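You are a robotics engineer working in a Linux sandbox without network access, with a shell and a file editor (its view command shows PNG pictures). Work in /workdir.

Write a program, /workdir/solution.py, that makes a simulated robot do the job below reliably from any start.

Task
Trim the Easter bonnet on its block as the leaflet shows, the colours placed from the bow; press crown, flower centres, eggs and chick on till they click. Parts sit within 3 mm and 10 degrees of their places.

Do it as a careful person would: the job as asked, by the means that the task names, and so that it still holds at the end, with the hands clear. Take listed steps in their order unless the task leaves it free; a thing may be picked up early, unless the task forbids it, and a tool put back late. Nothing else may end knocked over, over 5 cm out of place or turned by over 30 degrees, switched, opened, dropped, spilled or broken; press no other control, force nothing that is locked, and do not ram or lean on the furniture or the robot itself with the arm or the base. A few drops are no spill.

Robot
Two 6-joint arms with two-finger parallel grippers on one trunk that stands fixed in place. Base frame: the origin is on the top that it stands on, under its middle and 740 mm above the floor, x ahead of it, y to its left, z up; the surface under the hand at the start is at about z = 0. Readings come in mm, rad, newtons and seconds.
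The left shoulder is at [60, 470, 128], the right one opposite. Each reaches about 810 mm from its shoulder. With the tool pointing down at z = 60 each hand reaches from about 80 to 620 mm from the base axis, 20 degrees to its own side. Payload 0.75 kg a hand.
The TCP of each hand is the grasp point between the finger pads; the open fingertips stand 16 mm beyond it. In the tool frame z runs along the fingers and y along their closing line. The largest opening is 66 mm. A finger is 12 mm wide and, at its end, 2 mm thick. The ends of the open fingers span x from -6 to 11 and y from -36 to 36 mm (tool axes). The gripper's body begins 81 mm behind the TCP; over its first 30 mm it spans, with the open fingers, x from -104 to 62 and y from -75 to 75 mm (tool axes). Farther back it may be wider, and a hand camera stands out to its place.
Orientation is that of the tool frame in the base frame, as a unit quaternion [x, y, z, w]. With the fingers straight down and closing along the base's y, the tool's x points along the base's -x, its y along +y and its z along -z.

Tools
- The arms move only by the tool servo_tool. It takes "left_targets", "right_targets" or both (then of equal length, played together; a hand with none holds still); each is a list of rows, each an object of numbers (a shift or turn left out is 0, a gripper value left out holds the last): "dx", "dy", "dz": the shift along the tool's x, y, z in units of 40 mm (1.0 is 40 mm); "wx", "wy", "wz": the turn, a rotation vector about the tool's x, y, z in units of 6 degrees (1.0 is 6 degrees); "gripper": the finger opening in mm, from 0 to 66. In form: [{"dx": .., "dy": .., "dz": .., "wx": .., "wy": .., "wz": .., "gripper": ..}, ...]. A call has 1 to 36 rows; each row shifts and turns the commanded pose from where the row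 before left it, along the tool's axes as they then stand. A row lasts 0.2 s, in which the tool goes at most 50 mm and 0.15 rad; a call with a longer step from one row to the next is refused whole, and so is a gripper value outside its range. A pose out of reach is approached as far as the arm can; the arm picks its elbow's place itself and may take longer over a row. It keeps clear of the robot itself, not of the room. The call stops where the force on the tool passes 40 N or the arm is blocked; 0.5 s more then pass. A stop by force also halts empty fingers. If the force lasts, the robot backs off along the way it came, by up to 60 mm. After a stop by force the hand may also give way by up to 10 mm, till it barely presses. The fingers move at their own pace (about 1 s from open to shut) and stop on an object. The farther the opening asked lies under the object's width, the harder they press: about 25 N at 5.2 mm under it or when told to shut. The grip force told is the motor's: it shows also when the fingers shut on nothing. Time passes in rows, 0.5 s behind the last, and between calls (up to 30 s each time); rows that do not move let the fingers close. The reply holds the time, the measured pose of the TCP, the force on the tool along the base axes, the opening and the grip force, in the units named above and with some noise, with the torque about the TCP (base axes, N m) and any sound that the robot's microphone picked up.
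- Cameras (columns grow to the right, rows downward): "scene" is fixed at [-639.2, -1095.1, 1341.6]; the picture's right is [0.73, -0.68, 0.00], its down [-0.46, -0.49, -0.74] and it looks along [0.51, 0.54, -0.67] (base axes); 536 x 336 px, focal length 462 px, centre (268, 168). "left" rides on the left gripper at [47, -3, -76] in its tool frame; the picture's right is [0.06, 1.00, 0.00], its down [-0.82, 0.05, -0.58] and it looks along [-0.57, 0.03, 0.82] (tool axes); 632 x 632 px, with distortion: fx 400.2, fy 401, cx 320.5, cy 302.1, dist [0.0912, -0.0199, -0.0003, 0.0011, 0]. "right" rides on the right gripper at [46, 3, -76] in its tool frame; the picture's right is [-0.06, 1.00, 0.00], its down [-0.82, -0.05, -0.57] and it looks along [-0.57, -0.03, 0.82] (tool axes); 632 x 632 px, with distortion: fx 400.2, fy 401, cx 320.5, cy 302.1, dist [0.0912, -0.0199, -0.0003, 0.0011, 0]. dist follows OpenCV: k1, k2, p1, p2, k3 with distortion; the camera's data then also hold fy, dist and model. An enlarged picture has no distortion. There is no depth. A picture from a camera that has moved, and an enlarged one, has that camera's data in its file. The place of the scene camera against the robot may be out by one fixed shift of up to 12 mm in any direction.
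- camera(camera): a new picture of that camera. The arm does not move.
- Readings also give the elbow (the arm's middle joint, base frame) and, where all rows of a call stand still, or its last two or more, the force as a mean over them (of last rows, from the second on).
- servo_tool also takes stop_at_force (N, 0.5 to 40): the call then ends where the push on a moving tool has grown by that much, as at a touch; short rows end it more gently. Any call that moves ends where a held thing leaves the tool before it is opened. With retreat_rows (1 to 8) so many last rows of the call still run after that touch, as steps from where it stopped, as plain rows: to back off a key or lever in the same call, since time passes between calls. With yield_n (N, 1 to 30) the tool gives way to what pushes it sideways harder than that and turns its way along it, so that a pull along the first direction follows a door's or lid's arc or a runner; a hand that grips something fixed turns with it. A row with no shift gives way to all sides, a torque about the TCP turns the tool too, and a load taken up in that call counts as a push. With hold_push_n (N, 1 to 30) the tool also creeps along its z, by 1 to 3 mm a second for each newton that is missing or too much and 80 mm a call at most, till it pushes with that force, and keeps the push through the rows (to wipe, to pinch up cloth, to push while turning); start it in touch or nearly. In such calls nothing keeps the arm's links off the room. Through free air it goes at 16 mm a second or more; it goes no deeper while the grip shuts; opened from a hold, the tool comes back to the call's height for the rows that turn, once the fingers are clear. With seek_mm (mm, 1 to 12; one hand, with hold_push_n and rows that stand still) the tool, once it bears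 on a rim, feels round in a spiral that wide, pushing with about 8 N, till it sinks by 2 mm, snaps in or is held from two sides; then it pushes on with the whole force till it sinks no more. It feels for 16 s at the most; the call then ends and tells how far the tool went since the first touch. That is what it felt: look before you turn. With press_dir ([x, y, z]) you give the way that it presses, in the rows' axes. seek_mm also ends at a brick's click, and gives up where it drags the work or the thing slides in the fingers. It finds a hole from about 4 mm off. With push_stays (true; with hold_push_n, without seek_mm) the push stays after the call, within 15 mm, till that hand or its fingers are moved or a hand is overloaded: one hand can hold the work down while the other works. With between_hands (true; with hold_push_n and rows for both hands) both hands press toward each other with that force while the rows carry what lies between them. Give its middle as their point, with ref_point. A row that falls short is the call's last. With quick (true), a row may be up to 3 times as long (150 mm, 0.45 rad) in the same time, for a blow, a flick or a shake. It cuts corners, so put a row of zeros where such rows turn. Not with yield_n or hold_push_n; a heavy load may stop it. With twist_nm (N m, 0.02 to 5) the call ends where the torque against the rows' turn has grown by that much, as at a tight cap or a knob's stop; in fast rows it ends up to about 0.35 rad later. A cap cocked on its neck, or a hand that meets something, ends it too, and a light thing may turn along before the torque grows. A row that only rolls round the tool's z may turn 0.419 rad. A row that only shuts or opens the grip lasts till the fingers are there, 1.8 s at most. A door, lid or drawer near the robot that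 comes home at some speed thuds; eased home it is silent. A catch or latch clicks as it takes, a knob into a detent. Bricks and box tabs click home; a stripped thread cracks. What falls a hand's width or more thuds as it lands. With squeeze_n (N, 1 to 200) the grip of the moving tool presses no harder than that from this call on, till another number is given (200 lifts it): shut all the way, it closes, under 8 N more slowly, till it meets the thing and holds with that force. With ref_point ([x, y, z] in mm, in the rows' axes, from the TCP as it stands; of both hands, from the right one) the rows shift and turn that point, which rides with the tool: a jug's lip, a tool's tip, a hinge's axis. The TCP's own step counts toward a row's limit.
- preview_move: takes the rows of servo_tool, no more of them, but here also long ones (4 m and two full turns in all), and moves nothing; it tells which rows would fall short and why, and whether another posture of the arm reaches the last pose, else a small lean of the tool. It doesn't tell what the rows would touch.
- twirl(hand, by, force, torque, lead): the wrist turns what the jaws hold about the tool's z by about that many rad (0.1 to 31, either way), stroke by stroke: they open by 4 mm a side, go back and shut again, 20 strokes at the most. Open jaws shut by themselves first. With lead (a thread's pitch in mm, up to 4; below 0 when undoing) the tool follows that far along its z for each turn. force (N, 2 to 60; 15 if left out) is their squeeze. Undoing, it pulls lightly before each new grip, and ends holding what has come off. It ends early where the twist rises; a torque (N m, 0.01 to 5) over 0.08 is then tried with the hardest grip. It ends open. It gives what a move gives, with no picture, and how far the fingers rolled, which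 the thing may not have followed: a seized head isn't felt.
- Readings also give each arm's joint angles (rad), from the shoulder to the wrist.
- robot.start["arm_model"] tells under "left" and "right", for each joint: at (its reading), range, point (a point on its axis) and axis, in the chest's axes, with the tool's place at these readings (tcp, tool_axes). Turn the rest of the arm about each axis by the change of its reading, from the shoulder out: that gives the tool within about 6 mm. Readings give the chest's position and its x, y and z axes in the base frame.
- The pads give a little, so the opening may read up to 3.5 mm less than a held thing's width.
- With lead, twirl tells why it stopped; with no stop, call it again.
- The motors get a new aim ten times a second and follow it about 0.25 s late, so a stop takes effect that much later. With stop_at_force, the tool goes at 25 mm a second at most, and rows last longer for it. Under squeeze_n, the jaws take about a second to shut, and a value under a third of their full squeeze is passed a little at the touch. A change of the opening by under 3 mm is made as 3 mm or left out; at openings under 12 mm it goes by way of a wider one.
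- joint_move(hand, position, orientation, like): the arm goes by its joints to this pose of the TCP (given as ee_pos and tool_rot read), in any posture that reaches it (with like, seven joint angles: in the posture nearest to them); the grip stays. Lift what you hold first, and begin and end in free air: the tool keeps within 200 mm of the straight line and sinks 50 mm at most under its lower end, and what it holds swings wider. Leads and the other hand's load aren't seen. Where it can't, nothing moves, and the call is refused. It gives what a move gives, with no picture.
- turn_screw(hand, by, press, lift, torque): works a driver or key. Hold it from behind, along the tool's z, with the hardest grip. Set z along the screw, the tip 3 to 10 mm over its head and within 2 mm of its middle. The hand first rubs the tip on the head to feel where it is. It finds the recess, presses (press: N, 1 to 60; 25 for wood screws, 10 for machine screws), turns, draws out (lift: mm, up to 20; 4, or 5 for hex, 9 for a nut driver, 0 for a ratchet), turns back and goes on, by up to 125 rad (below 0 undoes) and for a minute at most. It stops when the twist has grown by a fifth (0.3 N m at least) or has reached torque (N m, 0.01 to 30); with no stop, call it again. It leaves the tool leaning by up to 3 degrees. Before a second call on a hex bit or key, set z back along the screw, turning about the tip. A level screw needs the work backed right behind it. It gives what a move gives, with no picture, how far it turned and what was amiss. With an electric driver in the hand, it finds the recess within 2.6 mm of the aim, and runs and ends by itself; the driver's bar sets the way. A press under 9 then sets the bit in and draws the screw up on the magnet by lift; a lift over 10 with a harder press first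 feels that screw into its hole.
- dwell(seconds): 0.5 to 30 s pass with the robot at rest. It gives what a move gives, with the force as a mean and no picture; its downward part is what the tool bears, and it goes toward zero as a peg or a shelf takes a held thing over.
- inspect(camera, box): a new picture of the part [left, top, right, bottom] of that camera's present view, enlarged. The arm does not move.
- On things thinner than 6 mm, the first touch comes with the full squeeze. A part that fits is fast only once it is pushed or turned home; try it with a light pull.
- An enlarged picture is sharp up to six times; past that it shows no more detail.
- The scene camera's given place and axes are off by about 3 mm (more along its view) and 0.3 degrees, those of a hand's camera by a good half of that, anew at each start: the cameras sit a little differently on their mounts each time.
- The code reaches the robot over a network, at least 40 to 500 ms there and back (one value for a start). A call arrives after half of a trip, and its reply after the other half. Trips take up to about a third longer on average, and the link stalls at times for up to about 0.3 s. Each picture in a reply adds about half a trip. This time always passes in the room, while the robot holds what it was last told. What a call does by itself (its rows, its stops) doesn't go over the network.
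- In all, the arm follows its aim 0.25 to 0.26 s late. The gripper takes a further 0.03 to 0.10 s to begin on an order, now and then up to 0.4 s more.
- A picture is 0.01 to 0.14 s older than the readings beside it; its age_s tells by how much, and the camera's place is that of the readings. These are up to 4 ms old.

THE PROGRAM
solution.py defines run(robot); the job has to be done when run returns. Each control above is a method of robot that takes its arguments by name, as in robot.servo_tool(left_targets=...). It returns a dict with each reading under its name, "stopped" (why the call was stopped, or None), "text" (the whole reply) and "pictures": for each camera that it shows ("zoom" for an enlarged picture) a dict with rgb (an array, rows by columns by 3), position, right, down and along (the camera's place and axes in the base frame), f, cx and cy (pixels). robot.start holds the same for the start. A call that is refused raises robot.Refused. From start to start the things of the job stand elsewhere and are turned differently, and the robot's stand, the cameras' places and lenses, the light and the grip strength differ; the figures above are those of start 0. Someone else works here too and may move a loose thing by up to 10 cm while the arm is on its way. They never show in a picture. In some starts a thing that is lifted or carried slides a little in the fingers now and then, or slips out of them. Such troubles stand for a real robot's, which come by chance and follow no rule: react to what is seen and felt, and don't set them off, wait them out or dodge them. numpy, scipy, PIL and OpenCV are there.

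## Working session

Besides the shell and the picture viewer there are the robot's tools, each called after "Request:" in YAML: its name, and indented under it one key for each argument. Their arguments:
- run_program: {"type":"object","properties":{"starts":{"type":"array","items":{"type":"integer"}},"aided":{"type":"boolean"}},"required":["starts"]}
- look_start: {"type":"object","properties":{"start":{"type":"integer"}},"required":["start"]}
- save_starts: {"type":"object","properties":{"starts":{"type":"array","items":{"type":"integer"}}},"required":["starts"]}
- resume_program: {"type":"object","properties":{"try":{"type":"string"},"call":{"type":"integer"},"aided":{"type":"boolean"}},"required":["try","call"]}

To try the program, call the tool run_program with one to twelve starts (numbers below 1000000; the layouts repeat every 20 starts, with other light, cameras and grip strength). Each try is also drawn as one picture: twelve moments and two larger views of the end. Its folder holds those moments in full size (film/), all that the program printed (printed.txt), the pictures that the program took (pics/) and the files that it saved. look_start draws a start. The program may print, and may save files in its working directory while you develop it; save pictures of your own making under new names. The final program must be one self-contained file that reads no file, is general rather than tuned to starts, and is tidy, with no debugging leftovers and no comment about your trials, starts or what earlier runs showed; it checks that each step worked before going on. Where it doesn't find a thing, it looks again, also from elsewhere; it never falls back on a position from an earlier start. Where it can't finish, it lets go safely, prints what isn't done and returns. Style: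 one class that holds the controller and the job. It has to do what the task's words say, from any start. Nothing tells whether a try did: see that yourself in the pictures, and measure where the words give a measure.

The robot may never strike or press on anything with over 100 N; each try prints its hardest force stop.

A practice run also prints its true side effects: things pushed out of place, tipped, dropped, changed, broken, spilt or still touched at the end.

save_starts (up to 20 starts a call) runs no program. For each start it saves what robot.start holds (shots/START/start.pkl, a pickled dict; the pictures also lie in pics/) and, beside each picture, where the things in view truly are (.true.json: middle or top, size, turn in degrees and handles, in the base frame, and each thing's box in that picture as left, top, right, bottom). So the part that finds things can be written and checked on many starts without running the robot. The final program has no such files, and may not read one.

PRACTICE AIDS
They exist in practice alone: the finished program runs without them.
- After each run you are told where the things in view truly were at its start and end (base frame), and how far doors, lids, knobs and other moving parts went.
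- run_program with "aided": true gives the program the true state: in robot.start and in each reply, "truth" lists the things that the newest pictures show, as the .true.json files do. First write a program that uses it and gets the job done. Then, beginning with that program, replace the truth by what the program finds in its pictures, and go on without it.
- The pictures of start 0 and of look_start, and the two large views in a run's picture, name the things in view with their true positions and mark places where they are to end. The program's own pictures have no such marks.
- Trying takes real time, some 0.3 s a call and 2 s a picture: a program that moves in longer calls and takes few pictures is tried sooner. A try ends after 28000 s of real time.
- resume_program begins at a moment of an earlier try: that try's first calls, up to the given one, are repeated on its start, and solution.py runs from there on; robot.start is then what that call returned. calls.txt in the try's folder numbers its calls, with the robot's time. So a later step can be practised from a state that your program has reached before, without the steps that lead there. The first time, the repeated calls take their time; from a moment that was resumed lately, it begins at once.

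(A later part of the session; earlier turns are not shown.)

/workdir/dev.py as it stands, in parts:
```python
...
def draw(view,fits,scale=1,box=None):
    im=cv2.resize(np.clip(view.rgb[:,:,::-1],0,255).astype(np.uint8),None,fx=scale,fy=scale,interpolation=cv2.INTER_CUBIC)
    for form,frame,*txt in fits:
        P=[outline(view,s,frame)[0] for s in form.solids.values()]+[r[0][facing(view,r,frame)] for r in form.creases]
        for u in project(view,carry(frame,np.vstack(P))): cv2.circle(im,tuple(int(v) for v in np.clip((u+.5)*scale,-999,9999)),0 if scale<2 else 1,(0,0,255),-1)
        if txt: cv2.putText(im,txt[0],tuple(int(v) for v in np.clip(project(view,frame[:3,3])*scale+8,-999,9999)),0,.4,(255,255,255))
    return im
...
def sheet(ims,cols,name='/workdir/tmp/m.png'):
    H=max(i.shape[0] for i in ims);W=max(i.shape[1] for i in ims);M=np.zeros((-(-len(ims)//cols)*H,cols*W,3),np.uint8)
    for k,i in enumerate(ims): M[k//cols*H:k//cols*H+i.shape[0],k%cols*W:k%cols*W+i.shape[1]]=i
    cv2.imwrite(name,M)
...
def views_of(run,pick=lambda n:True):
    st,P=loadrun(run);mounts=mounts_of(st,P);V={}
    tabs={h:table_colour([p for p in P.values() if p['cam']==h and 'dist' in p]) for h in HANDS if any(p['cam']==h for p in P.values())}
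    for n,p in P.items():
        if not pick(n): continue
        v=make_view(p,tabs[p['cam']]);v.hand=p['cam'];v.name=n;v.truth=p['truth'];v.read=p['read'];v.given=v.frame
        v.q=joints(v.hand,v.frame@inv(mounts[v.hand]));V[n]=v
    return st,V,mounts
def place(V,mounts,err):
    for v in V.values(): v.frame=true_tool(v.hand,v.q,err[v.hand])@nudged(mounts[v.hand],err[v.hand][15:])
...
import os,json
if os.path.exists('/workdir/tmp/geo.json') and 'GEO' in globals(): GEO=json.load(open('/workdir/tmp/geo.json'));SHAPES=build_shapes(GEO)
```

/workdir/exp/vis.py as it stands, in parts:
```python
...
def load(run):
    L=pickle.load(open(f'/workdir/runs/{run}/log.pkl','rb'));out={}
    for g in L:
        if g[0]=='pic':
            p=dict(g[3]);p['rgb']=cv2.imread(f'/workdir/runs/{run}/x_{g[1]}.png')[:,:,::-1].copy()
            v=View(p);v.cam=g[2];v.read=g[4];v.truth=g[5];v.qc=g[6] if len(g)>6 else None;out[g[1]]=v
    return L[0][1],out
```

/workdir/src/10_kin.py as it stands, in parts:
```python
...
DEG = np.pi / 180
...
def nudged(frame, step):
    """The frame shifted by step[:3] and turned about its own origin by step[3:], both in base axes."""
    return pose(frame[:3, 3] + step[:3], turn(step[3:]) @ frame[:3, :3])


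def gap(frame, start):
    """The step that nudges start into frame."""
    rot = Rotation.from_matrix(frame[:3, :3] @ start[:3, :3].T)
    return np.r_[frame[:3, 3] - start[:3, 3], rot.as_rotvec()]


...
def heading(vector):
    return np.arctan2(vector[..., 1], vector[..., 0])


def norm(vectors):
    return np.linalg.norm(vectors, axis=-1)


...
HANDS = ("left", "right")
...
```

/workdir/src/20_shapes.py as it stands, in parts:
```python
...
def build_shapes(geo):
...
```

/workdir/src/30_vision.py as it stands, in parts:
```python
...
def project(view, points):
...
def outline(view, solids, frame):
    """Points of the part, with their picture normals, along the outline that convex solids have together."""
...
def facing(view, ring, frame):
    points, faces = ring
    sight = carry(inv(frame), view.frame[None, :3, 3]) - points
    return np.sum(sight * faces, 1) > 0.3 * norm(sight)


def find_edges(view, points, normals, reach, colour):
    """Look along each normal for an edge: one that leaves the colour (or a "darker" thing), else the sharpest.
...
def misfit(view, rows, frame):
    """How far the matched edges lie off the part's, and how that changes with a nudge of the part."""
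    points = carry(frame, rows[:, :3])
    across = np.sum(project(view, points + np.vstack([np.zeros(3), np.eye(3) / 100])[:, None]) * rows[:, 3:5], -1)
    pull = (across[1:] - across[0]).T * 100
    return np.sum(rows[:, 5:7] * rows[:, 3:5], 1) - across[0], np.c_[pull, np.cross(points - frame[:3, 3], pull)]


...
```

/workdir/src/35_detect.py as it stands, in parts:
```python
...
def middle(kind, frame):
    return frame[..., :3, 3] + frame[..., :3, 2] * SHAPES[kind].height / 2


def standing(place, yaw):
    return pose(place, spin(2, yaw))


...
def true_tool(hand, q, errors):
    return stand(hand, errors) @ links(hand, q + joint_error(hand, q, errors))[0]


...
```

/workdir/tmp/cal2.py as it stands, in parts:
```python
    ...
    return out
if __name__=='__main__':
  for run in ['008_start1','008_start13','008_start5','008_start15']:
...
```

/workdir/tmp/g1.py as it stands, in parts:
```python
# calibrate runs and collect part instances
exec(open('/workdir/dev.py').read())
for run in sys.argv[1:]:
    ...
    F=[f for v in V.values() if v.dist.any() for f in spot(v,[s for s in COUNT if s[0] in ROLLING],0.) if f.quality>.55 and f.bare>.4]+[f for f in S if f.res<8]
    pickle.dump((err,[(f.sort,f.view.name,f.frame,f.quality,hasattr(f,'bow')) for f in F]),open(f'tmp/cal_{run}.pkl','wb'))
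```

```bash
cd /workdir; cat > tmp/g2.py <<'E'
exec(open('/workdir/dev.py').read())
import copy
from multiprocessing import Pool
cv2.setNumThreads(1)
KEYS=[]
for k,g in GEO.items():
    for n,v in g.items():
        if n in('radius','height') and k in('leaf','large','small'): continue
        KEYS+= [(k,n,i) for i in range(len(v))] if isinstance(v,list) else [(k,n,None)]
def step(k): return {'slope':.05,'curl':.01}.get(k[1],1.)
def bump(geo,k,d):
    if k[2] is None: geo[k[0]][k[1]]+=d
    else: geo[k[0]][k[1]][k[2]]+=d
def with_derivs(geo):
    S=build_shapes(geo);D={k:[] for k in S}
    for j,k in enumerate(KEYS):
        g=copy.deepcopy(geo);bump(g,k,step(k)*1e-3);D[k[0]].append((j,build_shapes(g)[k[0]]))
    for kind,f in S.items():
        f.cols=[j for j,_ in D[kind]]
        f.ext={t:[np.hstack([s]+[(d.solids[t][i]-s)*1e3 for _,d in D[kind]]) for i,s in enumerate(ss)] for t,ss in f.solids.items()}
        f.cext=[np.hstack([c[0]]+[(d.creases[i][0]-c[0])*1e3 for _,d in D[kind]]) for i,c in enumerate(f.creases)]
    return S
_carry=carry
def carry(f,p): return _carry(f,p[...,:3])
def rows_of(v,f,colour,frame,reach,bow):
    out=[];scale=v.focal[0]/norm(frame[:3,3]-v.frame[:3,3]);reach=max(reach,reach*scale/4)
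    for t,ss in f.ext.items():
        if t and not bow and len(ss)>1: continue
        P,N=outline(v,ss,frame)
        if len(P): U,ok,_=find_edges(v,carry(frame,P),N,reach,t or colour);out.append((P[ok],N[ok],U[ok]))
    for c,P in zip(f.creases,f.cext):
        flat=project(v,carry(frame,P));al=np.roll(flat,-1,0)-np.roll(flat,1,0);k=facing(v,c,frame)&(np.arange(48)%max(1,int(5/norm(al).mean()+.5))==0)
        if k.any() and scale>2:
            N=al[k,::-1]*[1,-1]/norm(al[k])[:,None];U,ok,_=find_edges(v,carry(frame,P[k]),N,min(reach,1.*scale),None);out.append((P[k][ok],N[ok],U[ok]))
    P,N,U=[np.vstack(x) for x in zip(*out)];e,J=misfit(v,np.c_[P[:,:3],N,U],frame)
    return e,J,np.einsum('nc,nkc->nk',J[:,:3]@frame[:3,:3],P[:,3:].reshape(len(P),-1,3)),reach
def prepare(run):
    st,V,mounts=views_of(run);err,F=pickle.load(open(f'tmp/cal_{run}.pkl','rb'));place(V,mounts,err);M=[]
    for sort,n,frame,q,bow in F:
        m=[m for m in M if m['sort']==sort and norm(middle(sort[0],m['frame'])-middle(sort[0],frame))<20]
        if not m: m=[dict(sort=sort,frame=frame,q=0,views=[],bow=False)];M+=m
        m=m[0];m['views'].append(n);q+=bow+.3*len([1 for _ in[0] if norm(V[n].frame[:3,3]-frame[:3,3])<280])
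        if q>m['q']: m.update(frame=frame,q=q,bow=bow)
    T=[t for v in V.values() for t in v.truth or []];out=[]
    for m in M:
        kind=m['sort'][0]
        if len(m['views'])<(3 if kind in ROLLING else 2): continue
        t=min(T,key=lambda t:norm(np.array(t['centre'][:2])-middle(kind,m['frame'])[:2]));m['truth']=np.array(t['centre'][:2])
        if norm(m['truth']-middle(kind,m['frame'])[:2])>15: continue
        if kind not in ROLLING: m['frame']=standing(np.r_[m['frame'][:2,3],0],heading(m['frame'][:3,0]))
        for n in list(m['views']):
            if n.endswith('_w') and n[:-2] in V:
                z=V[n[:-2]];u=project(z,middle(kind,m['frame']))
                if (u>60).all() and (u<570).all(): m['views'].append(n[:-2])
        out.append(m)
    used={n for m in out for n in m['views']};V={n:v for n,v in V.items() if n in used}
    for v in V.values(): v.jit=np.zeros(6);v.rgb=v.rgb.astype(np.uint8)
    return dict(run=run,V=V,mounts=mounts,err=err,M=out)
def cam(R,v,x): return true_tool(v.hand,v.q+x[21:],x[:21])@nudged(R['mounts'][v.hand],x[15:21])
def normal(R,S,reach):
    V,M=R['V'],R['M'];names=list(V);G=len(KEYS);n=G+42+6*len(V)+6*len(M);H=np.zeros((n,n));b=np.zeros(n);stat=[]
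    for i,nm in enumerate(names):
        v=V[nm];x=np.r_[R['err'][v.hand],v.jit];v.frame=cam(R,v,x);v.D=np.array([gap(cam(R,v,x+e),v.frame) for e in np.eye(27)*1e-5]).T*1e5
        v.idx=np.r_[G+21*HANDS.index(v.hand)+np.arange(21),G+42+6*i+np.arange(6)]
        H[v.idx[21:],v.idx[21:]]+=1/.0005**2;b[v.idx[21:]]-=v.jit/.0005**2
    i=G+np.arange(42);w=1/np.tile(ERROR_SPREAD,2)**2;H[i,i]+=w;b[i]-=w*np.concatenate([R['err'][h] for h in HANDS])
    for k,m in enumerate(M):
        kind=m['sort'][0];f=S[kind];mi=G+42+6*len(V)+6*k+np.arange(6);fr=m['frame']
        if kind in ROLLING: H[mi,mi]+=1/np.r_[3,3,3,.1,.1,.1]**2
        else: w=1/np.r_[.35,.35,.03,.0005,.0005,.2]**2;H[mi,mi]+=w;b[mi]+=w*np.r_[m['truth']-fr[:2,3],-fr[2,3],fr[1,2],-fr[0,2],0]*(norm(m['truth']-fr[:2,3])<12)
        for nm in m['views']:
            v=V[nm];keep=v.rgb;v.rgb=keep.astype(np.float32)
            try: e,J,Jg,r=rows_of(v,f,m['sort'][1],fr,reach,m['bow'])
            except ValueError: continue
            finally: v.rgb=keep
            if len(e)<10: continue
            D=v.D.copy();D[:3]+=np.cross(D[3:].T,fr[:3,3]-v.frame[:3,3]).T
            A=np.c_[Jg,-J@D,J];idx=np.r_[f.cols,v.idx,mi];wd=r/4;w=min(1,100/len(e))/(1+(e/wd)**2)**2/.3**2
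            H[np.ix_(idx,idx)]+=A.T@(A*w[:,None]);b[idx]+=A.T@(e*w);stat.append((kind,np.median(abs(e))/(r/reach)))
    return H,b,stat
def update(R,x):
    V,M=R['V'],R['M']
    for i,h in enumerate(HANDS): R['err'][h]=R['err'][h]+x[21*i:21*i+21]
    for i,v in enumerate(V.values()): v.jit=v.jit+x[42+6*i:48+6*i]
    for k,m in enumerate(M): m['frame']=nudged(m['frame'],x[42+6*len(V)+6*k:][:6])
if __name__=='__main__':
    RUNS=[prepare(r) for r in sys.argv[2:]];geo=GEO;G=len(KEYS);tot=np.zeros(G)
    for it,reach in enumerate(eval(sys.argv[1])):
        S=with_derivs(geo);N=[normal(R,S,reach) for R in RUNS];Hg=np.eye(G)*4;bg=-tot*1.;sol=[]
        for H,b,_ in N:
            X=np.linalg.solve(H[G:,G:],np.c_[H[G:,:G],b[G:]]);Hg+=H[:G,:G]-H[:G,G:]@X[:,:G];bg+=b[:G]-H[:G,G:]@X[:,G];sol.append(X)
        d=np.linalg.solve(Hg,bg)*(it>0);tot+=d
        for R,X in zip(RUNS,sol): update(R,X[:,G]-X[:,:G]@d)
        for k,x in zip(KEYS,d): bump(geo,k,x*step(k))
        st=[s for n in N for s in n[2]];print(reach,' '.join(f'{k}:{np.median([e for kk,e in st if kk==k] or [0]):.2f}' for k in geo),flush=True)
    for k,g in geo.items():
        for n in g: g[n]=np.round(g[n],4 if n in('slope','curl') else 2).tolist()
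        print(k,g)
    json.dump(geo,open('tmp/geo.json','w'))
    for R in RUNS:
        for h in HANDS: e=R['err'][h];print(R['run'][-3:],h[0],e[:6]/DEG,e[6:9]*1e3,e[9:12],e[12:15]/DEG,e[15:18],e[18:]/DEG)
        pickle.dump((R['err'],R['M']),open(f'tmp/best_{R["run"]}.pkl','wb'))
    R=RUNS[0];S=build_shapes(geo)
    sheet([cv2.resize(draw(v,[(S[m['sort'][0]],m['frame']) for m in R['M'] if n in m['views']],2),None,fx=.25,fy=.25,interpolation=cv2.INTER_AREA) for n,v in R['V'].items() if not v.dist.any()],6)
E
time python tmp/g2.py "[8,8,6,6,5,4,4,3,3,3,2.5,2.5,2,2]" 009_start10 010_start{0,1,2,3,4,5,6,7,8,9}
```

```text
8 leaf:1.10 large:0.82 small:1.01 egg:0.81 centre:0.00 chick:1.10 crown:2.69 band:0.73 nest:0.67 block:0.97 brim:0.47
8 leaf:0.65 large:0.50 small:0.53 egg:0.63 centre:0.00 chick:0.47 crown:0.85 band:0.32 nest:0.45 block:0.41 brim:0.18
6 leaf:0.34 large:0.31 small:0.36 egg:0.35 centre:0.00 chick:0.22 crown:0.29 band:0.28 nest:0.33 block:0.30 brim:0.19
6 leaf:0.27 large:0.26 small:0.31 egg:0.36 centre:0.00 chick:0.19 crown:0.19 band:0.27 nest:0.31 block:0.28 brim:0.18
5 leaf:0.28 large:0.24 small:0.30 egg:0.38 centre:0.00 chick:0.17 crown:0.18 band:0.27 nest:0.32 block:0.27 brim:0.18
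4 leaf:0.30 large:0.23 small:0.28 egg:0.36 centre:0.00 chick:0.14 crown:0.17 band:0.25 nest:0.32 block:0.27 brim:0.17
4 leaf:0.30 large:0.22 small:0.28 egg:0.37 centre:0.00 chick:0.17 crown:0.16 band:0.25 nest:0.29 block:0.25 brim:0.17
3 leaf:0.29 large:0.23 small:0.26 egg:0.36 centre:0.00 chick:0.15 crown:0.16 band:0.24 nest:0.31 block:0.23 brim:0.17
3 leaf:0.31 large:0.22 small:0.27 egg:0.32 centre:0.00 chick:0.14 crown:0.16 band:0.25 nest:0.29 block:0.22 brim:0.16
3 leaf:0.29 large:0.22 small:0.27 egg:0.31 centre:0.00 chick:0.16 crown:0.15 band:0.24 nest:0.29 block:0.21 brim:0.17
2.5 leaf:0.30 large:0.22 small:0.26 egg:0.32 centre:0.00 chick:0.15 crown:0.15 band:0.23 nest:0.27 block:0.21 brim:0.16
2.5 leaf:0.28 large:0.21 small:0.27 egg:0.29 centre:0.00 chick:0.16 crown:0.15 band:0.23 nest:0.28 block:0.21 brim:0.16
2 leaf:0.27 large:0.20 small:0.26 egg:0.32 centre:0.00 chick:0.14 crown:0.14 band:0.22 nest:0.27 block:0.20 brim:0.15
2 leaf:0.27 large:0.21 small:0.26 egg:0.31 centre:0.00 chick:0.16 crown:0.15 band:0.22 nest:0.28 block:0.19 brim:0.16
leaf {'foot': 22.01, 'floor': 7.29, 'hole': 2.4, 'root': 19.38, 'slope': 0.7787, 'length': 15.03, 'sheet': -0.11, 'curl': 0.0005, 'widths': [11.35, 11.03, 10.27, 8.94, 7.35, 5.6, 3.79, 2.06, 0.49], 'radius': 30.0, 'height': 12.0}
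large {'foot': 13.93, 'floor': -0.65, 'hole': 2.4, 'root': 11.99, 'slope': 0.8732, 'length': 21.21, 'sheet': 0.03, 'curl': 0.0062, 'widths': [10.83, 8.36, 10.52, 10.25, 9.62, 8.37, 6.62, 4.51, 1.65], 'radius': 25.5, 'height': 17.0}
small {'foot': 9.29, 'floor': 3.87, 'hole': 2.69, 'root': 9.2, 'slope': 1.1378, 'length': 17.65, 'sheet': 0.76, 'curl': 0.0203, 'widths': [5.42, 5.41, 6.46, 6.68, 6.16, 5.42, 4.36, 2.94, 1.24], 'radius': 16.5, 'height': 17.0}
egg {'r': [6.51, 10.04, 12.23, 12.73, 12.15, 10.4, 8.14, 5.48, -0.09], 'top': 34.1, 's0': 13.52, 's1': 15.99, 'sr': 12.59}
centre {'r': [5.8, 7.3, 8.0, 8.0, 7.6, 6.3], 'top': 26.0}
chick {'r': [7.64, 11.37, 13.07, 14.03, 11.73, 6.88], 'head': [2.11, 0.88, 31.21], 'hr': 9.21, 'wing': [-0.03, 11.8, 14.52], 'wr': [6.63, 2.09, 3.94]}
crown {'r0': 27.42, 'r1': 27.5, 'z1': 25.37, 'r2': 25.37, 'top': 33.29, 'pin': 51.54, 'pr': 1.93}
band {'outer': 31.12, 'inner': 28.19, 'height': 13.14}
nest {'r': [17.92, 21.71, 22.38, 19.14], 'z': [0.99, 6.39, 8.76, 13.27], 'inner': 16.74, 'floor': 1.6, 'hole': 2.65}
block {'top': 39.62, 'post': 20.0, 'chamfer': 3.05}
brim {'sheet': 2.88, 'orbit': 66.02, 'stem': 25.84, 'peg': 20.18, 'pr': 1.98, 'inner': 21.0, 'outer': 23.5, 'collar': 17.4, 'bow': [83.53, 5.17, 10.43, 6.58]}
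t10 l [-0.74  0.57  0.03  2.6  -0.43 -0.19] [-0.07  0.27 -1.91] [-1.4  -1.64  0.75] [ 0.25 -0.65 -0.07] [ 1.31 -2.04  1.34] [0.16 0.07 0.02]
t10 r [0. 0. 0. 0. 0. 0.] [0. 0. 0.] [0. 0. 0.] [0. 0. 0.] [0. 0. 0.] [0. 0. 0.]
rt0 l [-0.68  0.06 -0.56  2.46 -2.8   2.29] [-0.18 -0.25  3.3 ] [-12.12  -2.6   -0.56] [ 0.13 -0.   -0.06] [ 0.95  0.97 -2.27] [ 0.24  0.02 -0.  ]
rt0 r [-1.   -0.44  0.17  3.43 -2.31 -3.56] [ 0.12 -0.28  2.48] [-7.26 -2.1  -0.43] [-0.26  0.09 -0.09] [-0.81 -1.17  4.54] [ 0.11 -0.19 -0.  ]
rt1 l [-0.13  0.75 -0.27  0.28  0.94 -2.85] [-0.29  0.37  5.26] [3.84 1.04 3.11] [ 0.   -0.49 -0.01] [ 3.7   0.32 -1.12] [ 0.04 -0.01 -0.02]
rt1 r [ 0.93 -0.2   0.14 -3.09 -1.71 -3.01] [ 0.25 -0.82 -0.53] [-5.41  1.72 -1.93] [-0.2   0.01  0.08] [ 2.    0.1  -1.41] [-0.07  0.   -0.01]
rt2 l [-0.8   0.28  0.1   2.74  0.79  1.36] [ 0.2   0.87 -7.04] [ 3.74 -2.2   0.1 ] [ 0.05 -0.36 -0.07] [-0.44  0.54 -0.75] [ 0.04 -0.13  0.  ]
rt2 r [-1.34 -0.19 -0.08  4.35  1.51 -2.11] [-0.17  1.26 -2.39] [ 4.36 -3.78 -3.15] [ 0.35  0.05 -0.12] [-1.24  0.88  0.75] [ 0.17  0.01 -0.02]
rt3 l [-0.63  0.18 -0.95  2.3  -1.93  0.7 ] [-0.13  1.39 -1.95] [-8.2  -1.42  0.1 ] [ 0.13  0.21 -0.06] [-0.34  1.15 -1.78] [-0.03 -0.15 -0.01]
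rt3 r [-0.77 -0.2   0.    2.71  0.17 -1.46] [ 0.25  0.04 -4.11] [ 1.43 -2.72 -2.92] [ 0.37  0.18 -0.07] [ 1.77  0.94 -2.92] [-0.07 -0.1  -0.02]
rt4 l [-0.93 -0.34  0.27  3.15 -0.61 -2.34] [-0.01 -0.02 -3.12] [-1.21 -2.08 -2.06] [ 0.    0.02 -0.08] [-0.04  2.53 -1.74] [ 0.06  0.08 -0.04]
rt4 r [ 0.61  0.21  0.13 -2.11 -0.93 -2.63] [-0.18  0.05  3.23] [-1.65  2.3   0.38] [-0.29 -0.28  0.06] [0.32 1.51 1.88] [ 0.07  0.1  -0.03]
rt5 l [-0.06 -0.11  0.24  0.41 -2.29 -2.75] [ 0.23 -1.02 -1.04] [-7.76 -0.16  0.45] [-0.11  0.1  -0.01] [-0.75 -2.51 -0.77] [ 0.1  -0.07  0.02]
rt5 r [-0.55  0.01 -0.2   2.02  0.34 -3.4 ] [ 0.28 -0.28  6.67] [ 0.16 -1.75  0.65] [ 0.07 -0.13 -0.05] [ 2.93 -1.18 -1.  ] [ 0.1  -0.01 -0.  ]
rt6 l [-0.51  0.1   0.19  1.38  1.72 -1.92] [-0.13 -0.38 -0.25] [ 7.6  -0.71  0.24] [ 0.13 -0.1  -0.05] [ 0.2   0.56 -0.91] [ 0.1  -0.46 -0.01]
rt6 r [ 0.15  0.08 -0.   -0.2  -0.94  1.64] [ 0.13 -0.4   9.67] [-1.86  0.    0.23] [ 0.06 -0.1   0.01] [0.97 0.91 2.63] [ 0.32 -0.31 -0.  ]
rt7 l [-0.75 -0.04  0.45  2.59 -0.92 -3.07] [ 0.02 -1.3   9.82] [-2.46 -2.06  4.01] [ 0.18 -0.15 -0.07] [ 0.03 -0.41  2.51] [-0.07 -0.03 -0.01]
rt7 r [ 0.58  0.28  0.31 -2.08  0.55  0.73] [ 0.19  0.21 -3.3 ] [ 4.14  1.24 -1.78] [-0.15 -0.69  0.05] [ 0.67 -1.09  1.07] [-0.02 -0.14  0.02]
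rt8 l [ 0.04 -0.33 -0.1  -0.04 -0.4  -2.12] [ 0.36 -0.89 -1.06] [-3.06 -0.16 -0.15] [0.04 0.25 0.  ] [-1.61  1.34  2.13] [ 0.19 -0.02 -0.02]
rt8 r [ 1.53  0.79 -0.01 -4.79 -2.37  5.54] [-0.47 -0.64  3.37] [-7.31  2.75 -0.28] [-0.33 -0.61  0.14] [ 2.24 -0.43  0.36] [-0.12  0.02  0.03]
rt9 l [-0.33 -0.03 -0.54  1.24 -0.34  0.46] [-0.22  0.25 -4.02] [-3.28 -1.13 -0.35] [ 0.06  0.3  -0.03] [ 0.03 -0.15 -1.22] [0.03 0.2  0.  ]
rt9 r [ 0.93  0.23 -0.29 -2.87  1.44  0.28] [-0.29 -0.31  5.08] [3.09 0.98 0.04] [0.03 0.02 0.08] [ 0.41 -0.75  3.5 ] [ 0.01 -0.2   0.01]
real	2m1.970s
user	2m2.977s
sys	0m0.765s
```

View /workdir/tmp/m.png

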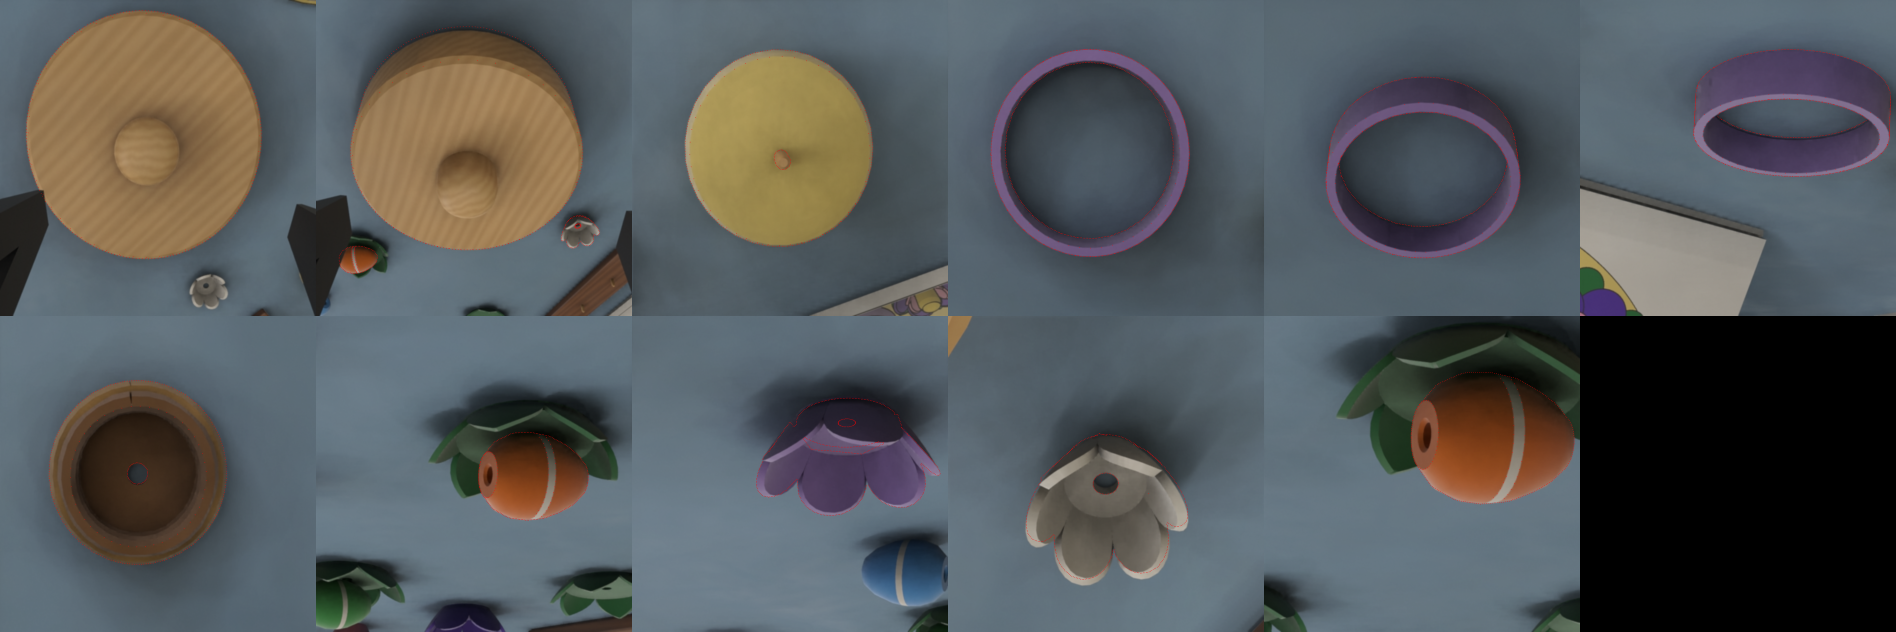

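```bash
cd /workdir && ls -la . src exp tmp | head -120 && wc -l src/*.py dev.py
```

```text
.:
total 52
drwxr-xr-x  9 agent agent 4096 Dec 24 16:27 .
drwxr-xr-x 22 root  root  4096 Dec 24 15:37 ..
-rw-r--r--  1 agent agent 3550 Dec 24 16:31 dev.py
drwxr-xr-x  2 agent agent 4096 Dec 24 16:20 exp
-rw-r--r--  1 agent agent  619 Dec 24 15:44 mont.py
drwxr-xr-x  2 agent agent 4096 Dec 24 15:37 pics
drwxr-xr-x 28 agent agent 4096 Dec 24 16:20 runs
drwxr-xr-x 22 agent agent 4096 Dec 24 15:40 shots
-rw-r--r--  1 agent agent 7670 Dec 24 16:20 solution.py
drwxr-xr-x  2 agent agent 4096 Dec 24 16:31 src
drwxr-xr-x  3 agent agent 4096 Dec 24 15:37 start0
drwxr-xr-x  2 agent agent 4096 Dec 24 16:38 tmp

exp:
total 60
drwxr-xr-x 2 agent agent 4096 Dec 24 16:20 .
drwxr-xr-x 9 agent agent 4096 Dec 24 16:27 ..
-rw-r--r-- 1 agent agent 4895 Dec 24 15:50 base.py
-rw-r--r-- 1 agent agent  626 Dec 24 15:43 e1.py
-rw-r--r-- 1 agent agent  548 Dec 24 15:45 e2.py
-rw-r--r-- 1 agent agent 1128 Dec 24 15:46 e3.py
-rw-r--r-- 1 agent agent  527 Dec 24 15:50 e4.py
-rw-r--r-- 1 agent agent  688 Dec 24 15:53 e5.py
-rw-r--r-- 1 agent agent 2694 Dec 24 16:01 e6.py
-rw-r--r-- 1 agent agent 3426 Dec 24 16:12 e7.py
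-rw-r--r-- 1 agent agent 1438 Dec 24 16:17 e8.py
-rw-r--r-- 1 agent agent 1212 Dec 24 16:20 e9.py
-rw-r--r-- 1 agent agent 2388 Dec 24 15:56 vis.py
-rw-r--r-- 1 agent agent 2311 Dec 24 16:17 x.py

src:
total 52
drwxr-xr-x 2 agent agent  4096 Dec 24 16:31 .
drwxr-xr-x 9 agent agent  4096 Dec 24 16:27 ..
-rw-r--r-- 1 agent agent  4147 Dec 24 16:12 10_kin.py
-rw-r--r-- 1 agent agent  5956 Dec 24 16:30 20_shapes.py
-rw-r--r-- 1 agent agent 13338 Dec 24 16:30 30_vision.py
-rw-r--r-- 1 agent agent 10273 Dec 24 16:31 35_detect.py

tmp:
total 10184
drwxr-xr-x 2 agent agent    4096 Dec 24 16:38 .
drwxr-xr-x 9 agent agent    4096 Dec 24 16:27 ..
-rw-r--r-- 1 agent agent     565 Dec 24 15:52 a.py
-rw-r--r-- 1 agent agent    2423 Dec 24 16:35 a.txt
-rw-r--r-- 1 agent agent    2022 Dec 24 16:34 b.txt
-rw-r--r-- 1 agent agent    4293 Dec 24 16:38 best_009_start10.pkl
-rw-r--r-- 1 agent agent    4198 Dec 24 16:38 best_010_start0.pkl
-rw-r--r-- 1 agent agent    4458 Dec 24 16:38 best_010_start1.pkl
-rw-r--r-- 1 agent agent    4468 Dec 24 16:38 best_010_start2.pkl
-rw-r--r-- 1 agent agent    4490 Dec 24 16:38 best_010_start3.pkl
-rw-r--r-- 1 agent agent    4461 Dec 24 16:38 best_010_start4.pkl
-rw-r--r-- 1 agent agent    4467 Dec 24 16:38 best_010_start5.pkl
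-rw-r--r-- 1 agent agent    4438 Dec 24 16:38 best_010_start6.pkl
-rw-r--r-- 1 agent agent    4436 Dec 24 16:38 best_010_start7.pkl
-rw-r--r-- 1 agent agent    3657 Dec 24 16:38 best_010_start8.pkl
-rw-r--r-- 1 agent agent    4495 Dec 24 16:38 best_010_start9.pkl
-rw-r--r-- 1 agent agent  199937 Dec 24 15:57 cal.pkl
-rw-r--r-- 1 agent agent    4725 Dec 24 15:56 cal.py
-rw-r--r-- 1 agent agent   16105 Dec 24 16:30 cal010_0.pkl
-rw-r--r-- 1 agent agent   13974 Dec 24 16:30 cal010_8.pkl
-rw-r--r-- 1 agent agent    1098 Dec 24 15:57 cal2.py
-rw-r--r-- 1 agent agent    1845 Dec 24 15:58 cal3.py
-rw-r--r-- 1 agent agent   16474 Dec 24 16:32 cal_009_start10.pkl
-rw-r--r-- 1 agent agent   15375 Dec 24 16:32 cal_010_start0.pkl
-rw-r--r-- 1 agent agent   16325 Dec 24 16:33 cal_010_start1.pkl
-rw-r--r-- 1 agent agent   19430 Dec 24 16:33 cal_010_start2.pkl
-rw-r--r-- 1 agent agent   22303 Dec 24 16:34 cal_010_start3.pkl
-rw-r--r-- 1 agent agent   16742 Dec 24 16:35 cal_010_start4.pkl
-rw-r--r-- 1 agent agent   19430 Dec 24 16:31 cal_010_start5.pkl
-rw-r--r-- 1 agent agent   16325 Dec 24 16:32 cal_010_start6.pkl
-rw-r--r-- 1 agent agent   18812 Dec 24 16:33 cal_010_start7.pkl
-rw-r--r-- 1 agent agent   19017 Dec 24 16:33 cal_010_start8.pkl
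-rw-r--r-- 1 agent agent   22431 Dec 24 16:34 cal_010_start9.pkl
-rw-r--r-- 1 agent agent    1867 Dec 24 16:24 col.py
-rw-r--r-- 1 agent agent    1307 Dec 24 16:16 fr.py
-rw-r--r-- 1 agent agent     918 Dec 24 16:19 fr2.py
-rw-r--r-- 1 agent agent     546 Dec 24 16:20 fr3.py
-rw-r--r-- 1 agent agent     556 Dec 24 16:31 g1.py
-rw-r--r-- 1 agent agent    6607 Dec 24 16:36 g2.py
-rw-r--r-- 1 agent agent    1545 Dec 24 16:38 geo.json
-rw-r--r-- 1 agent agent     992 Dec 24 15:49 k.py
-rw-r--r-- 1 agent agent  961497 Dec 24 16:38 m.png
-rw-r--r-- 1 agent agent 3052909 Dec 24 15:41 m0.png
-rw-r--r-- 1 agent agent 3105371 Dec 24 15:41 m1.png
-rw-r--r-- 1 agent agent 2668075 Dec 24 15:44 m2.png
-rw-r--r-- 1 agent agent     755 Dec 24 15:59 o.py
-rw-r--r-- 1 agent agent     968 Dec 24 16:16 rd.py
-rw-r--r-- 1 agent agent     318 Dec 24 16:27 t1.py
-rw-r--r-- 1 agent agent     528 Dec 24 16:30 t2.py
  115 src/10_kin.py
  100 src/20_shapes.py
  233 src/30_vision.py
  196 src/35_detect.py
   53 dev.py
  697 total
```

```bash
cd /workdir && cat src/10_kin.py src/20_shapes.py
```

```text
"""Trim the Easter bonnet.  Lengths are in mm, angles in rad, poses are 4 x 4 matrices in the base frame."""
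from types import SimpleNamespace

import cv2
import numpy as np
from scipy.spatial.transform import Rotation

DEG = np.pi / 180
UP = np.array([0., 0., 1.])

# ---------------------------------------------------------------- poses


def spin(axis, angle):
    """Rotation matrices about the x, y or z axis (0, 1, 2) for any array of angles."""
    c, s = np.cos(angle), np.sin(angle)
    i, j = (axis + 1) % 3, (axis + 2) % 3
    rot = np.zeros(np.shape(angle) + (3, 3))
    rot[..., axis, axis] = 1
    rot[..., i, i], rot[..., i, j], rot[..., j, i], rot[..., j, j] = c, -s, s, c
    return rot


def pose(pos=(0, 0, 0), rot=np.eye(3)):
    pos = np.asarray(pos, float)
    out = np.zeros(np.broadcast_shapes(pos.shape[:-1], rot.shape[:-2]) + (4, 4))
    out[..., :3, :3], out[..., :3, 3], out[..., 3, 3] = rot, pos, 1
    return out


def inv(frame):
    return np.linalg.inv(frame)


def carry(frame, points):
    return points @ np.swapaxes(frame[..., :3, :3], -1, -2) + frame[..., None, :3, 3]


def shifted(frame, step):
    return pose(frame[..., :3, 3] + step, frame[..., :3, :3])


def turn(vector):
    return cv2.Rodrigues(np.asarray(vector, float))[0]


def nudged(frame, step):
    """The frame shifted by step[:3] and turned about its own origin by step[3:], both in base axes."""
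    return pose(frame[:3, 3] + step[:3], turn(step[3:]) @ frame[:3, :3])


def gap(frame, start):
    """The step that nudges start into frame."""
    rot = Rotation.from_matrix(frame[:3, :3] @ start[:3, :3].T)
    return np.r_[frame[:3, 3] - start[:3, 3], rot.as_rotvec()]


def wrap(angle, period=2 * np.pi):
    return (angle + period / 2) % period - period / 2


def heading(vector):
    return np.arctan2(vector[..., 1], vector[..., 0])


def norm(vectors):
    return np.linalg.norm(vectors, axis=-1)


def tilt(frame):
    return np.arccos(np.clip(frame[..., 2, 2], -1, 1))


def downward(yaw, lean=0.):
    """Tool axes with the fingers down, leaning ahead along the heading yaw, and the camera behind them."""
    return spin(2, yaw) @ spin(1, np.pi - np.asarray(lean))


# ---------------------------------------------------------------- arms

HANDS = ("left", "right")
SHOULDER = {"left": np.array([60., 470., 128.]), "right": np.array([60., -470., 128.])}
UPPER_ARM, FOREARM, HAND_LENGTH = np.array([59.5, 0., 300.]), 300., 199.8
JOINT_LOW = np.array([-3.05, -1.81, 0.25, -3.05, 0.22, -3.05])
JOINT_HIGH = np.array([3.05, 1.22, 3.10, 3.05, 2.19, 3.05])


def links(hand, q):
    """Pose of the TCP, and each joint's axis and a point on it, at the joint angles q."""
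    waist = spin(2, q[..., 0])
    upper = waist @ spin(1, q[..., 1])
    fore = upper @ spin(1, q[..., 2])
    rolled = fore @ spin(2, q[..., 3])
    bent = rolled @ spin(1, q[..., 4])
    elbow = SHOULDER[hand] + upper @ UPPER_ARM
    wrist = elbow + FOREARM * fore[..., 2]
    shoulder = np.broadcast_to(SHOULDER[hand], elbow.shape)
    axes = np.stack([waist[..., 2], waist[..., 1], waist[..., 1], fore[..., 2], rolled[..., 1], bent[..., 2]], -2)
    points = np.stack([shoulder, shoulder, elbow, wrist, wrist, wrist], -2)
    return pose(wrist + HAND_LENGTH * bent[..., 2], bent @ spin(2, q[..., 5])), axes, points


def joints(hand, tool):
    """Joint angles (elbow up, wrist bent forward) for poses of the TCP; NaN where they are too far."""
    wrist = tool[..., :3, 3] - HAND_LENGTH * tool[..., :3, 2] - SHOULDER[hand]
    upper, crank = norm(UPPER_ARM), np.arctan2(UPPER_ARM[0], UPPER_ARM[2])
    cos = (norm(wrist) ** 2 - upper ** 2 - FOREARM ** 2) / (2 * upper * FOREARM)
    bend = np.arccos(np.where(np.abs(cos) <= 1, cos, np.nan))
    rise = np.arctan2(norm(wrist[..., :2]), wrist[..., 2])
    rise = rise - np.arctan2(FOREARM * np.sin(bend), upper + FOREARM * np.cos(bend))
    rest = np.swapaxes(spin(2, heading(wrist)) @ spin(1, rise + bend), -1, -2) @ tool[..., :3, :3]
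    return np.stack([heading(wrist), rise - crank, bend + crank, heading(rest[..., 2]), tilt(rest),
                     np.arctan2(rest[..., 2, 1], -rest[..., 2, 0])], -1)


# ---------------------------------------------------------------- shapes of the parts
# Each part's frame has its origin in the middle of its underside and z along its bore.


def circle(radius, z, count=48, at=(0, 0)):
    angle = np.arange(count) * 2 * np.pi / count
    return np.c_[at[0] + radius * np.cos(angle), at[1] + radius * np.sin(angle), np.full(count, float(z))]


def lathe(profile, count=36, at=(0, 0)):
    return np.vstack([circle(radius, z, count, at) for radius, z in profile])


def ball(centre, radii):
    return lathe([(np.sin(a), np.cos(a)) for a in np.linspace(0.1, np.pi - 0.1, 12)], 24) * radii + centre


def crease(radius, z, facing=(0, 1)):
    """A circular edge, seen from the side that its face (outward, upward) is turned to."""
    return circle(radius, z), circle(*facing)


def shape(solids, creases, radius, height, period=0., marks=()):
    """Convex solids by colour (None is the part's own), sharp circles, and the turn that leaves the part alike."""
    return SimpleNamespace(solids=solids, creases=creases, radius=radius, height=height, period=period, marks=marks)


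def cup(foot, floor, hole, root, slope, length, sheet, curl, widths, radius, height):
    """A disc with six petals; the first one points along x."""
    along, inward = np.array([np.cos(slope), 0, np.sin(slope)]), np.array([-np.sin(slope), 0, np.cos(slope)])
    stations = [0.1, 0.3, 0.45, 0.6, 0.72, 0.82, 0.9, 0.96, 1.]
    petal = np.array([[root, side * width, 0] + along * station * length + inward * (layer + curl * (side * width) ** 2)
                      for station, width in zip(stations, widths) for side in (-1, 0, 1) for layer in (0, sheet)])
    solids = [petal @ spin(2, k * np.pi / 3).T for k in range(6)] + [lathe([(foot, 0), (foot, floor)])]
    return shape({None: solids}, [crease(hole, floor)], radius, height, np.pi / 3)


def tube(outer, inner, height):
    stave = np.array([[r * np.cos(a), r * np.sin(a), z] for r in (outer, inner) for a in (-0.11, 0, 0.11)
                      for z in (0, height)])
    staves = [stave @ spin(2, k * np.pi / 15).T for k in range(30)]
    return shape({None: staves}, [crease(inner, height), crease(outer, height)], outer, height)


def pin(angle, foot, top, radius, orbit):
    at = (orbit * np.cos(angle), orbit * np.sin(angle))
    return lathe([(radius, foot), (radius, top - 2.2), (0.9, top)], 12, at)


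GEO = dict(
    leaf=dict(foot=19.5, floor=2.5, hole=2.4, root=18.5, slope=0.75, length=16., sheet=2., curl=0.012,
              widths=[9., 10., 10., 8.7, 7., 5.2, 3.2, 1.5, 0.2], radius=30., height=12.),
    large=dict(foot=13.5, floor=2.5, hole=2.4, root=13., slope=0.92, length=20.5, sheet=2., curl=0.015,
               widths=[6.5, 8.3, 9.2, 9.5, 9., 7.8, 6., 3.8, 0.8], radius=25.5, height=17.),
    small=dict(foot=8.5, floor=2.5, hole=2.4, root=8.3, slope=1.1, length=18., sheet=1.8, curl=0.02,
               widths=[4.2, 5.2, 5.8, 6., 5.7, 5., 3.9, 2.5, 0.6], radius=16.5, height=17.),
    egg=dict(r=[6.5, 9.8, 11.8, 12.4, 12., 10.5, 8.3, 5.7, 2.2], top=33., s0=14.3, s1=16.5, sr=12.5),
    centre=dict(r=[5.8, 7.3, 8., 8., 7.6, 6.3], top=26.),
    chick=dict(r=[7., 11., 13., 13., 11., 7.], head=[3., 0, 31.5], hr=8.7, wing=[0., 12., 16.], wr=[6.5, 2.2, 4.5]),
    crown=dict(r0=27.5, r1=27.5, z1=28., r2=25., top=36., pin=52., pr=1.95),
    band=dict(outer=31., inner=28., height=13.),
    nest=dict(r=[19., 22., 21.8, 20.], z=[0., 4., 9., 13.], inner=16.5, floor=2.5, hole=2.4),
    block=dict(top=38., post=20., chamfer=1.),
    brim=dict(sheet=2., orbit=66., stem=25., peg=18., pr=1.95, inner=21., outer=23.5, collar=17.4, bow=[85., 6., 13., 5.]),
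)


def build_shapes(geo):
    out = {k: cup(**geo[k]) for k in ("leaf", "large", "small")}
    g = geo["egg"]
    out["egg"] = shape({None: [lathe(zip(g["r"], np.array([0, .1, .24, .4, .55, .7, .83, .93, 1.]) * g["top"]))]},
                       [crease(g["sr"], g["s0"], (1, 0)), crease(g["sr"], g["s1"], (1, 0)), crease(g["r"][0], 0, (0, -1))], 12.4, 33.,
                       marks=[("white", crease(g["sr"], (g["s0"] + g["s1"]) / 2, (1, 0)))])
    g = geo["centre"]
    out["centre"] = shape({None: [lathe(zip(g["r"], np.array([0, .15, .38, .62, .85, 1.]) * g["top"]))]},
                          [crease(g["r"][-1], g["top"]), crease(g["r"][0], 0, (0, -1))], 8., 26.)
    g = geo["chick"]
    out["chick"] = shape({None: [lathe(zip(g["r"], [0, 3.5, 9, 15, 21, 26])), ball(g["head"], g["hr"]),
                                 ball(g["wing"], g["wr"]), ball(np.multiply(g["wing"], [1, -1, 1]), g["wr"])]},
                         [crease(g["r"][0], 0, (0, -1))], 13.5, 40., 2 * np.pi)
    g = geo["crown"]
    out["crown"] = shape({None: [lathe([(g["r0"], 0), (g["r1"], g["z1"]), (g["r2"], g["top"])], 60)],
                          "darker": [pin(0, g["top"] + 2, g["pin"], g["pr"], 0)]}, [crease(g["r2"], g["top"])], 27.5, 52.)
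    out["band"] = tube(**geo["band"])
    g = geo["nest"]
    out["nest"] = shape({None: [lathe(zip(g["r"], g["z"]))]}, [crease(g["hole"], g["floor"]), crease(g["inner"], g["z"][-1])], 22.5, 13.)
    g = geo["block"]
    out["block"] = shape({None: [lathe([(78, 0), (78, g["top"] - g["chamfer"]), (78 - g["chamfer"], g["top"])], 120), lathe([(g["post"], 40), (g["post"], 55), (10, 67)])]},
                         [crease(78 - g["chamfer"] / 2, g["top"] - g["chamfer"] / 2)], 78., 67.)
    g = geo["brim"]
    bx, bw, bl, bh = g["bow"]
    out["brim"] = shape({None: [lathe([(95, 0), (95, g["sheet"])], 150)],
                         "darker": [pin((20 + 60 * k) * DEG, 6, g["stem" if k % 2 else "peg"], g["pr"], g["orbit"]) for k in range(6)],
                         "red": [np.array([[bx + i * w, s * y, z] for i in (-1, 1) for w, y in ((bw, bl), (bw / 3, 0)) for z in (2, bh)]) for s in (-1, 1)]},
                        [crease(g["inner"], g["collar"]), crease(g["outer"], g["collar"])], 95., 26., 2 * np.pi)
    return out


SHAPES = build_shapes(GEO)
```

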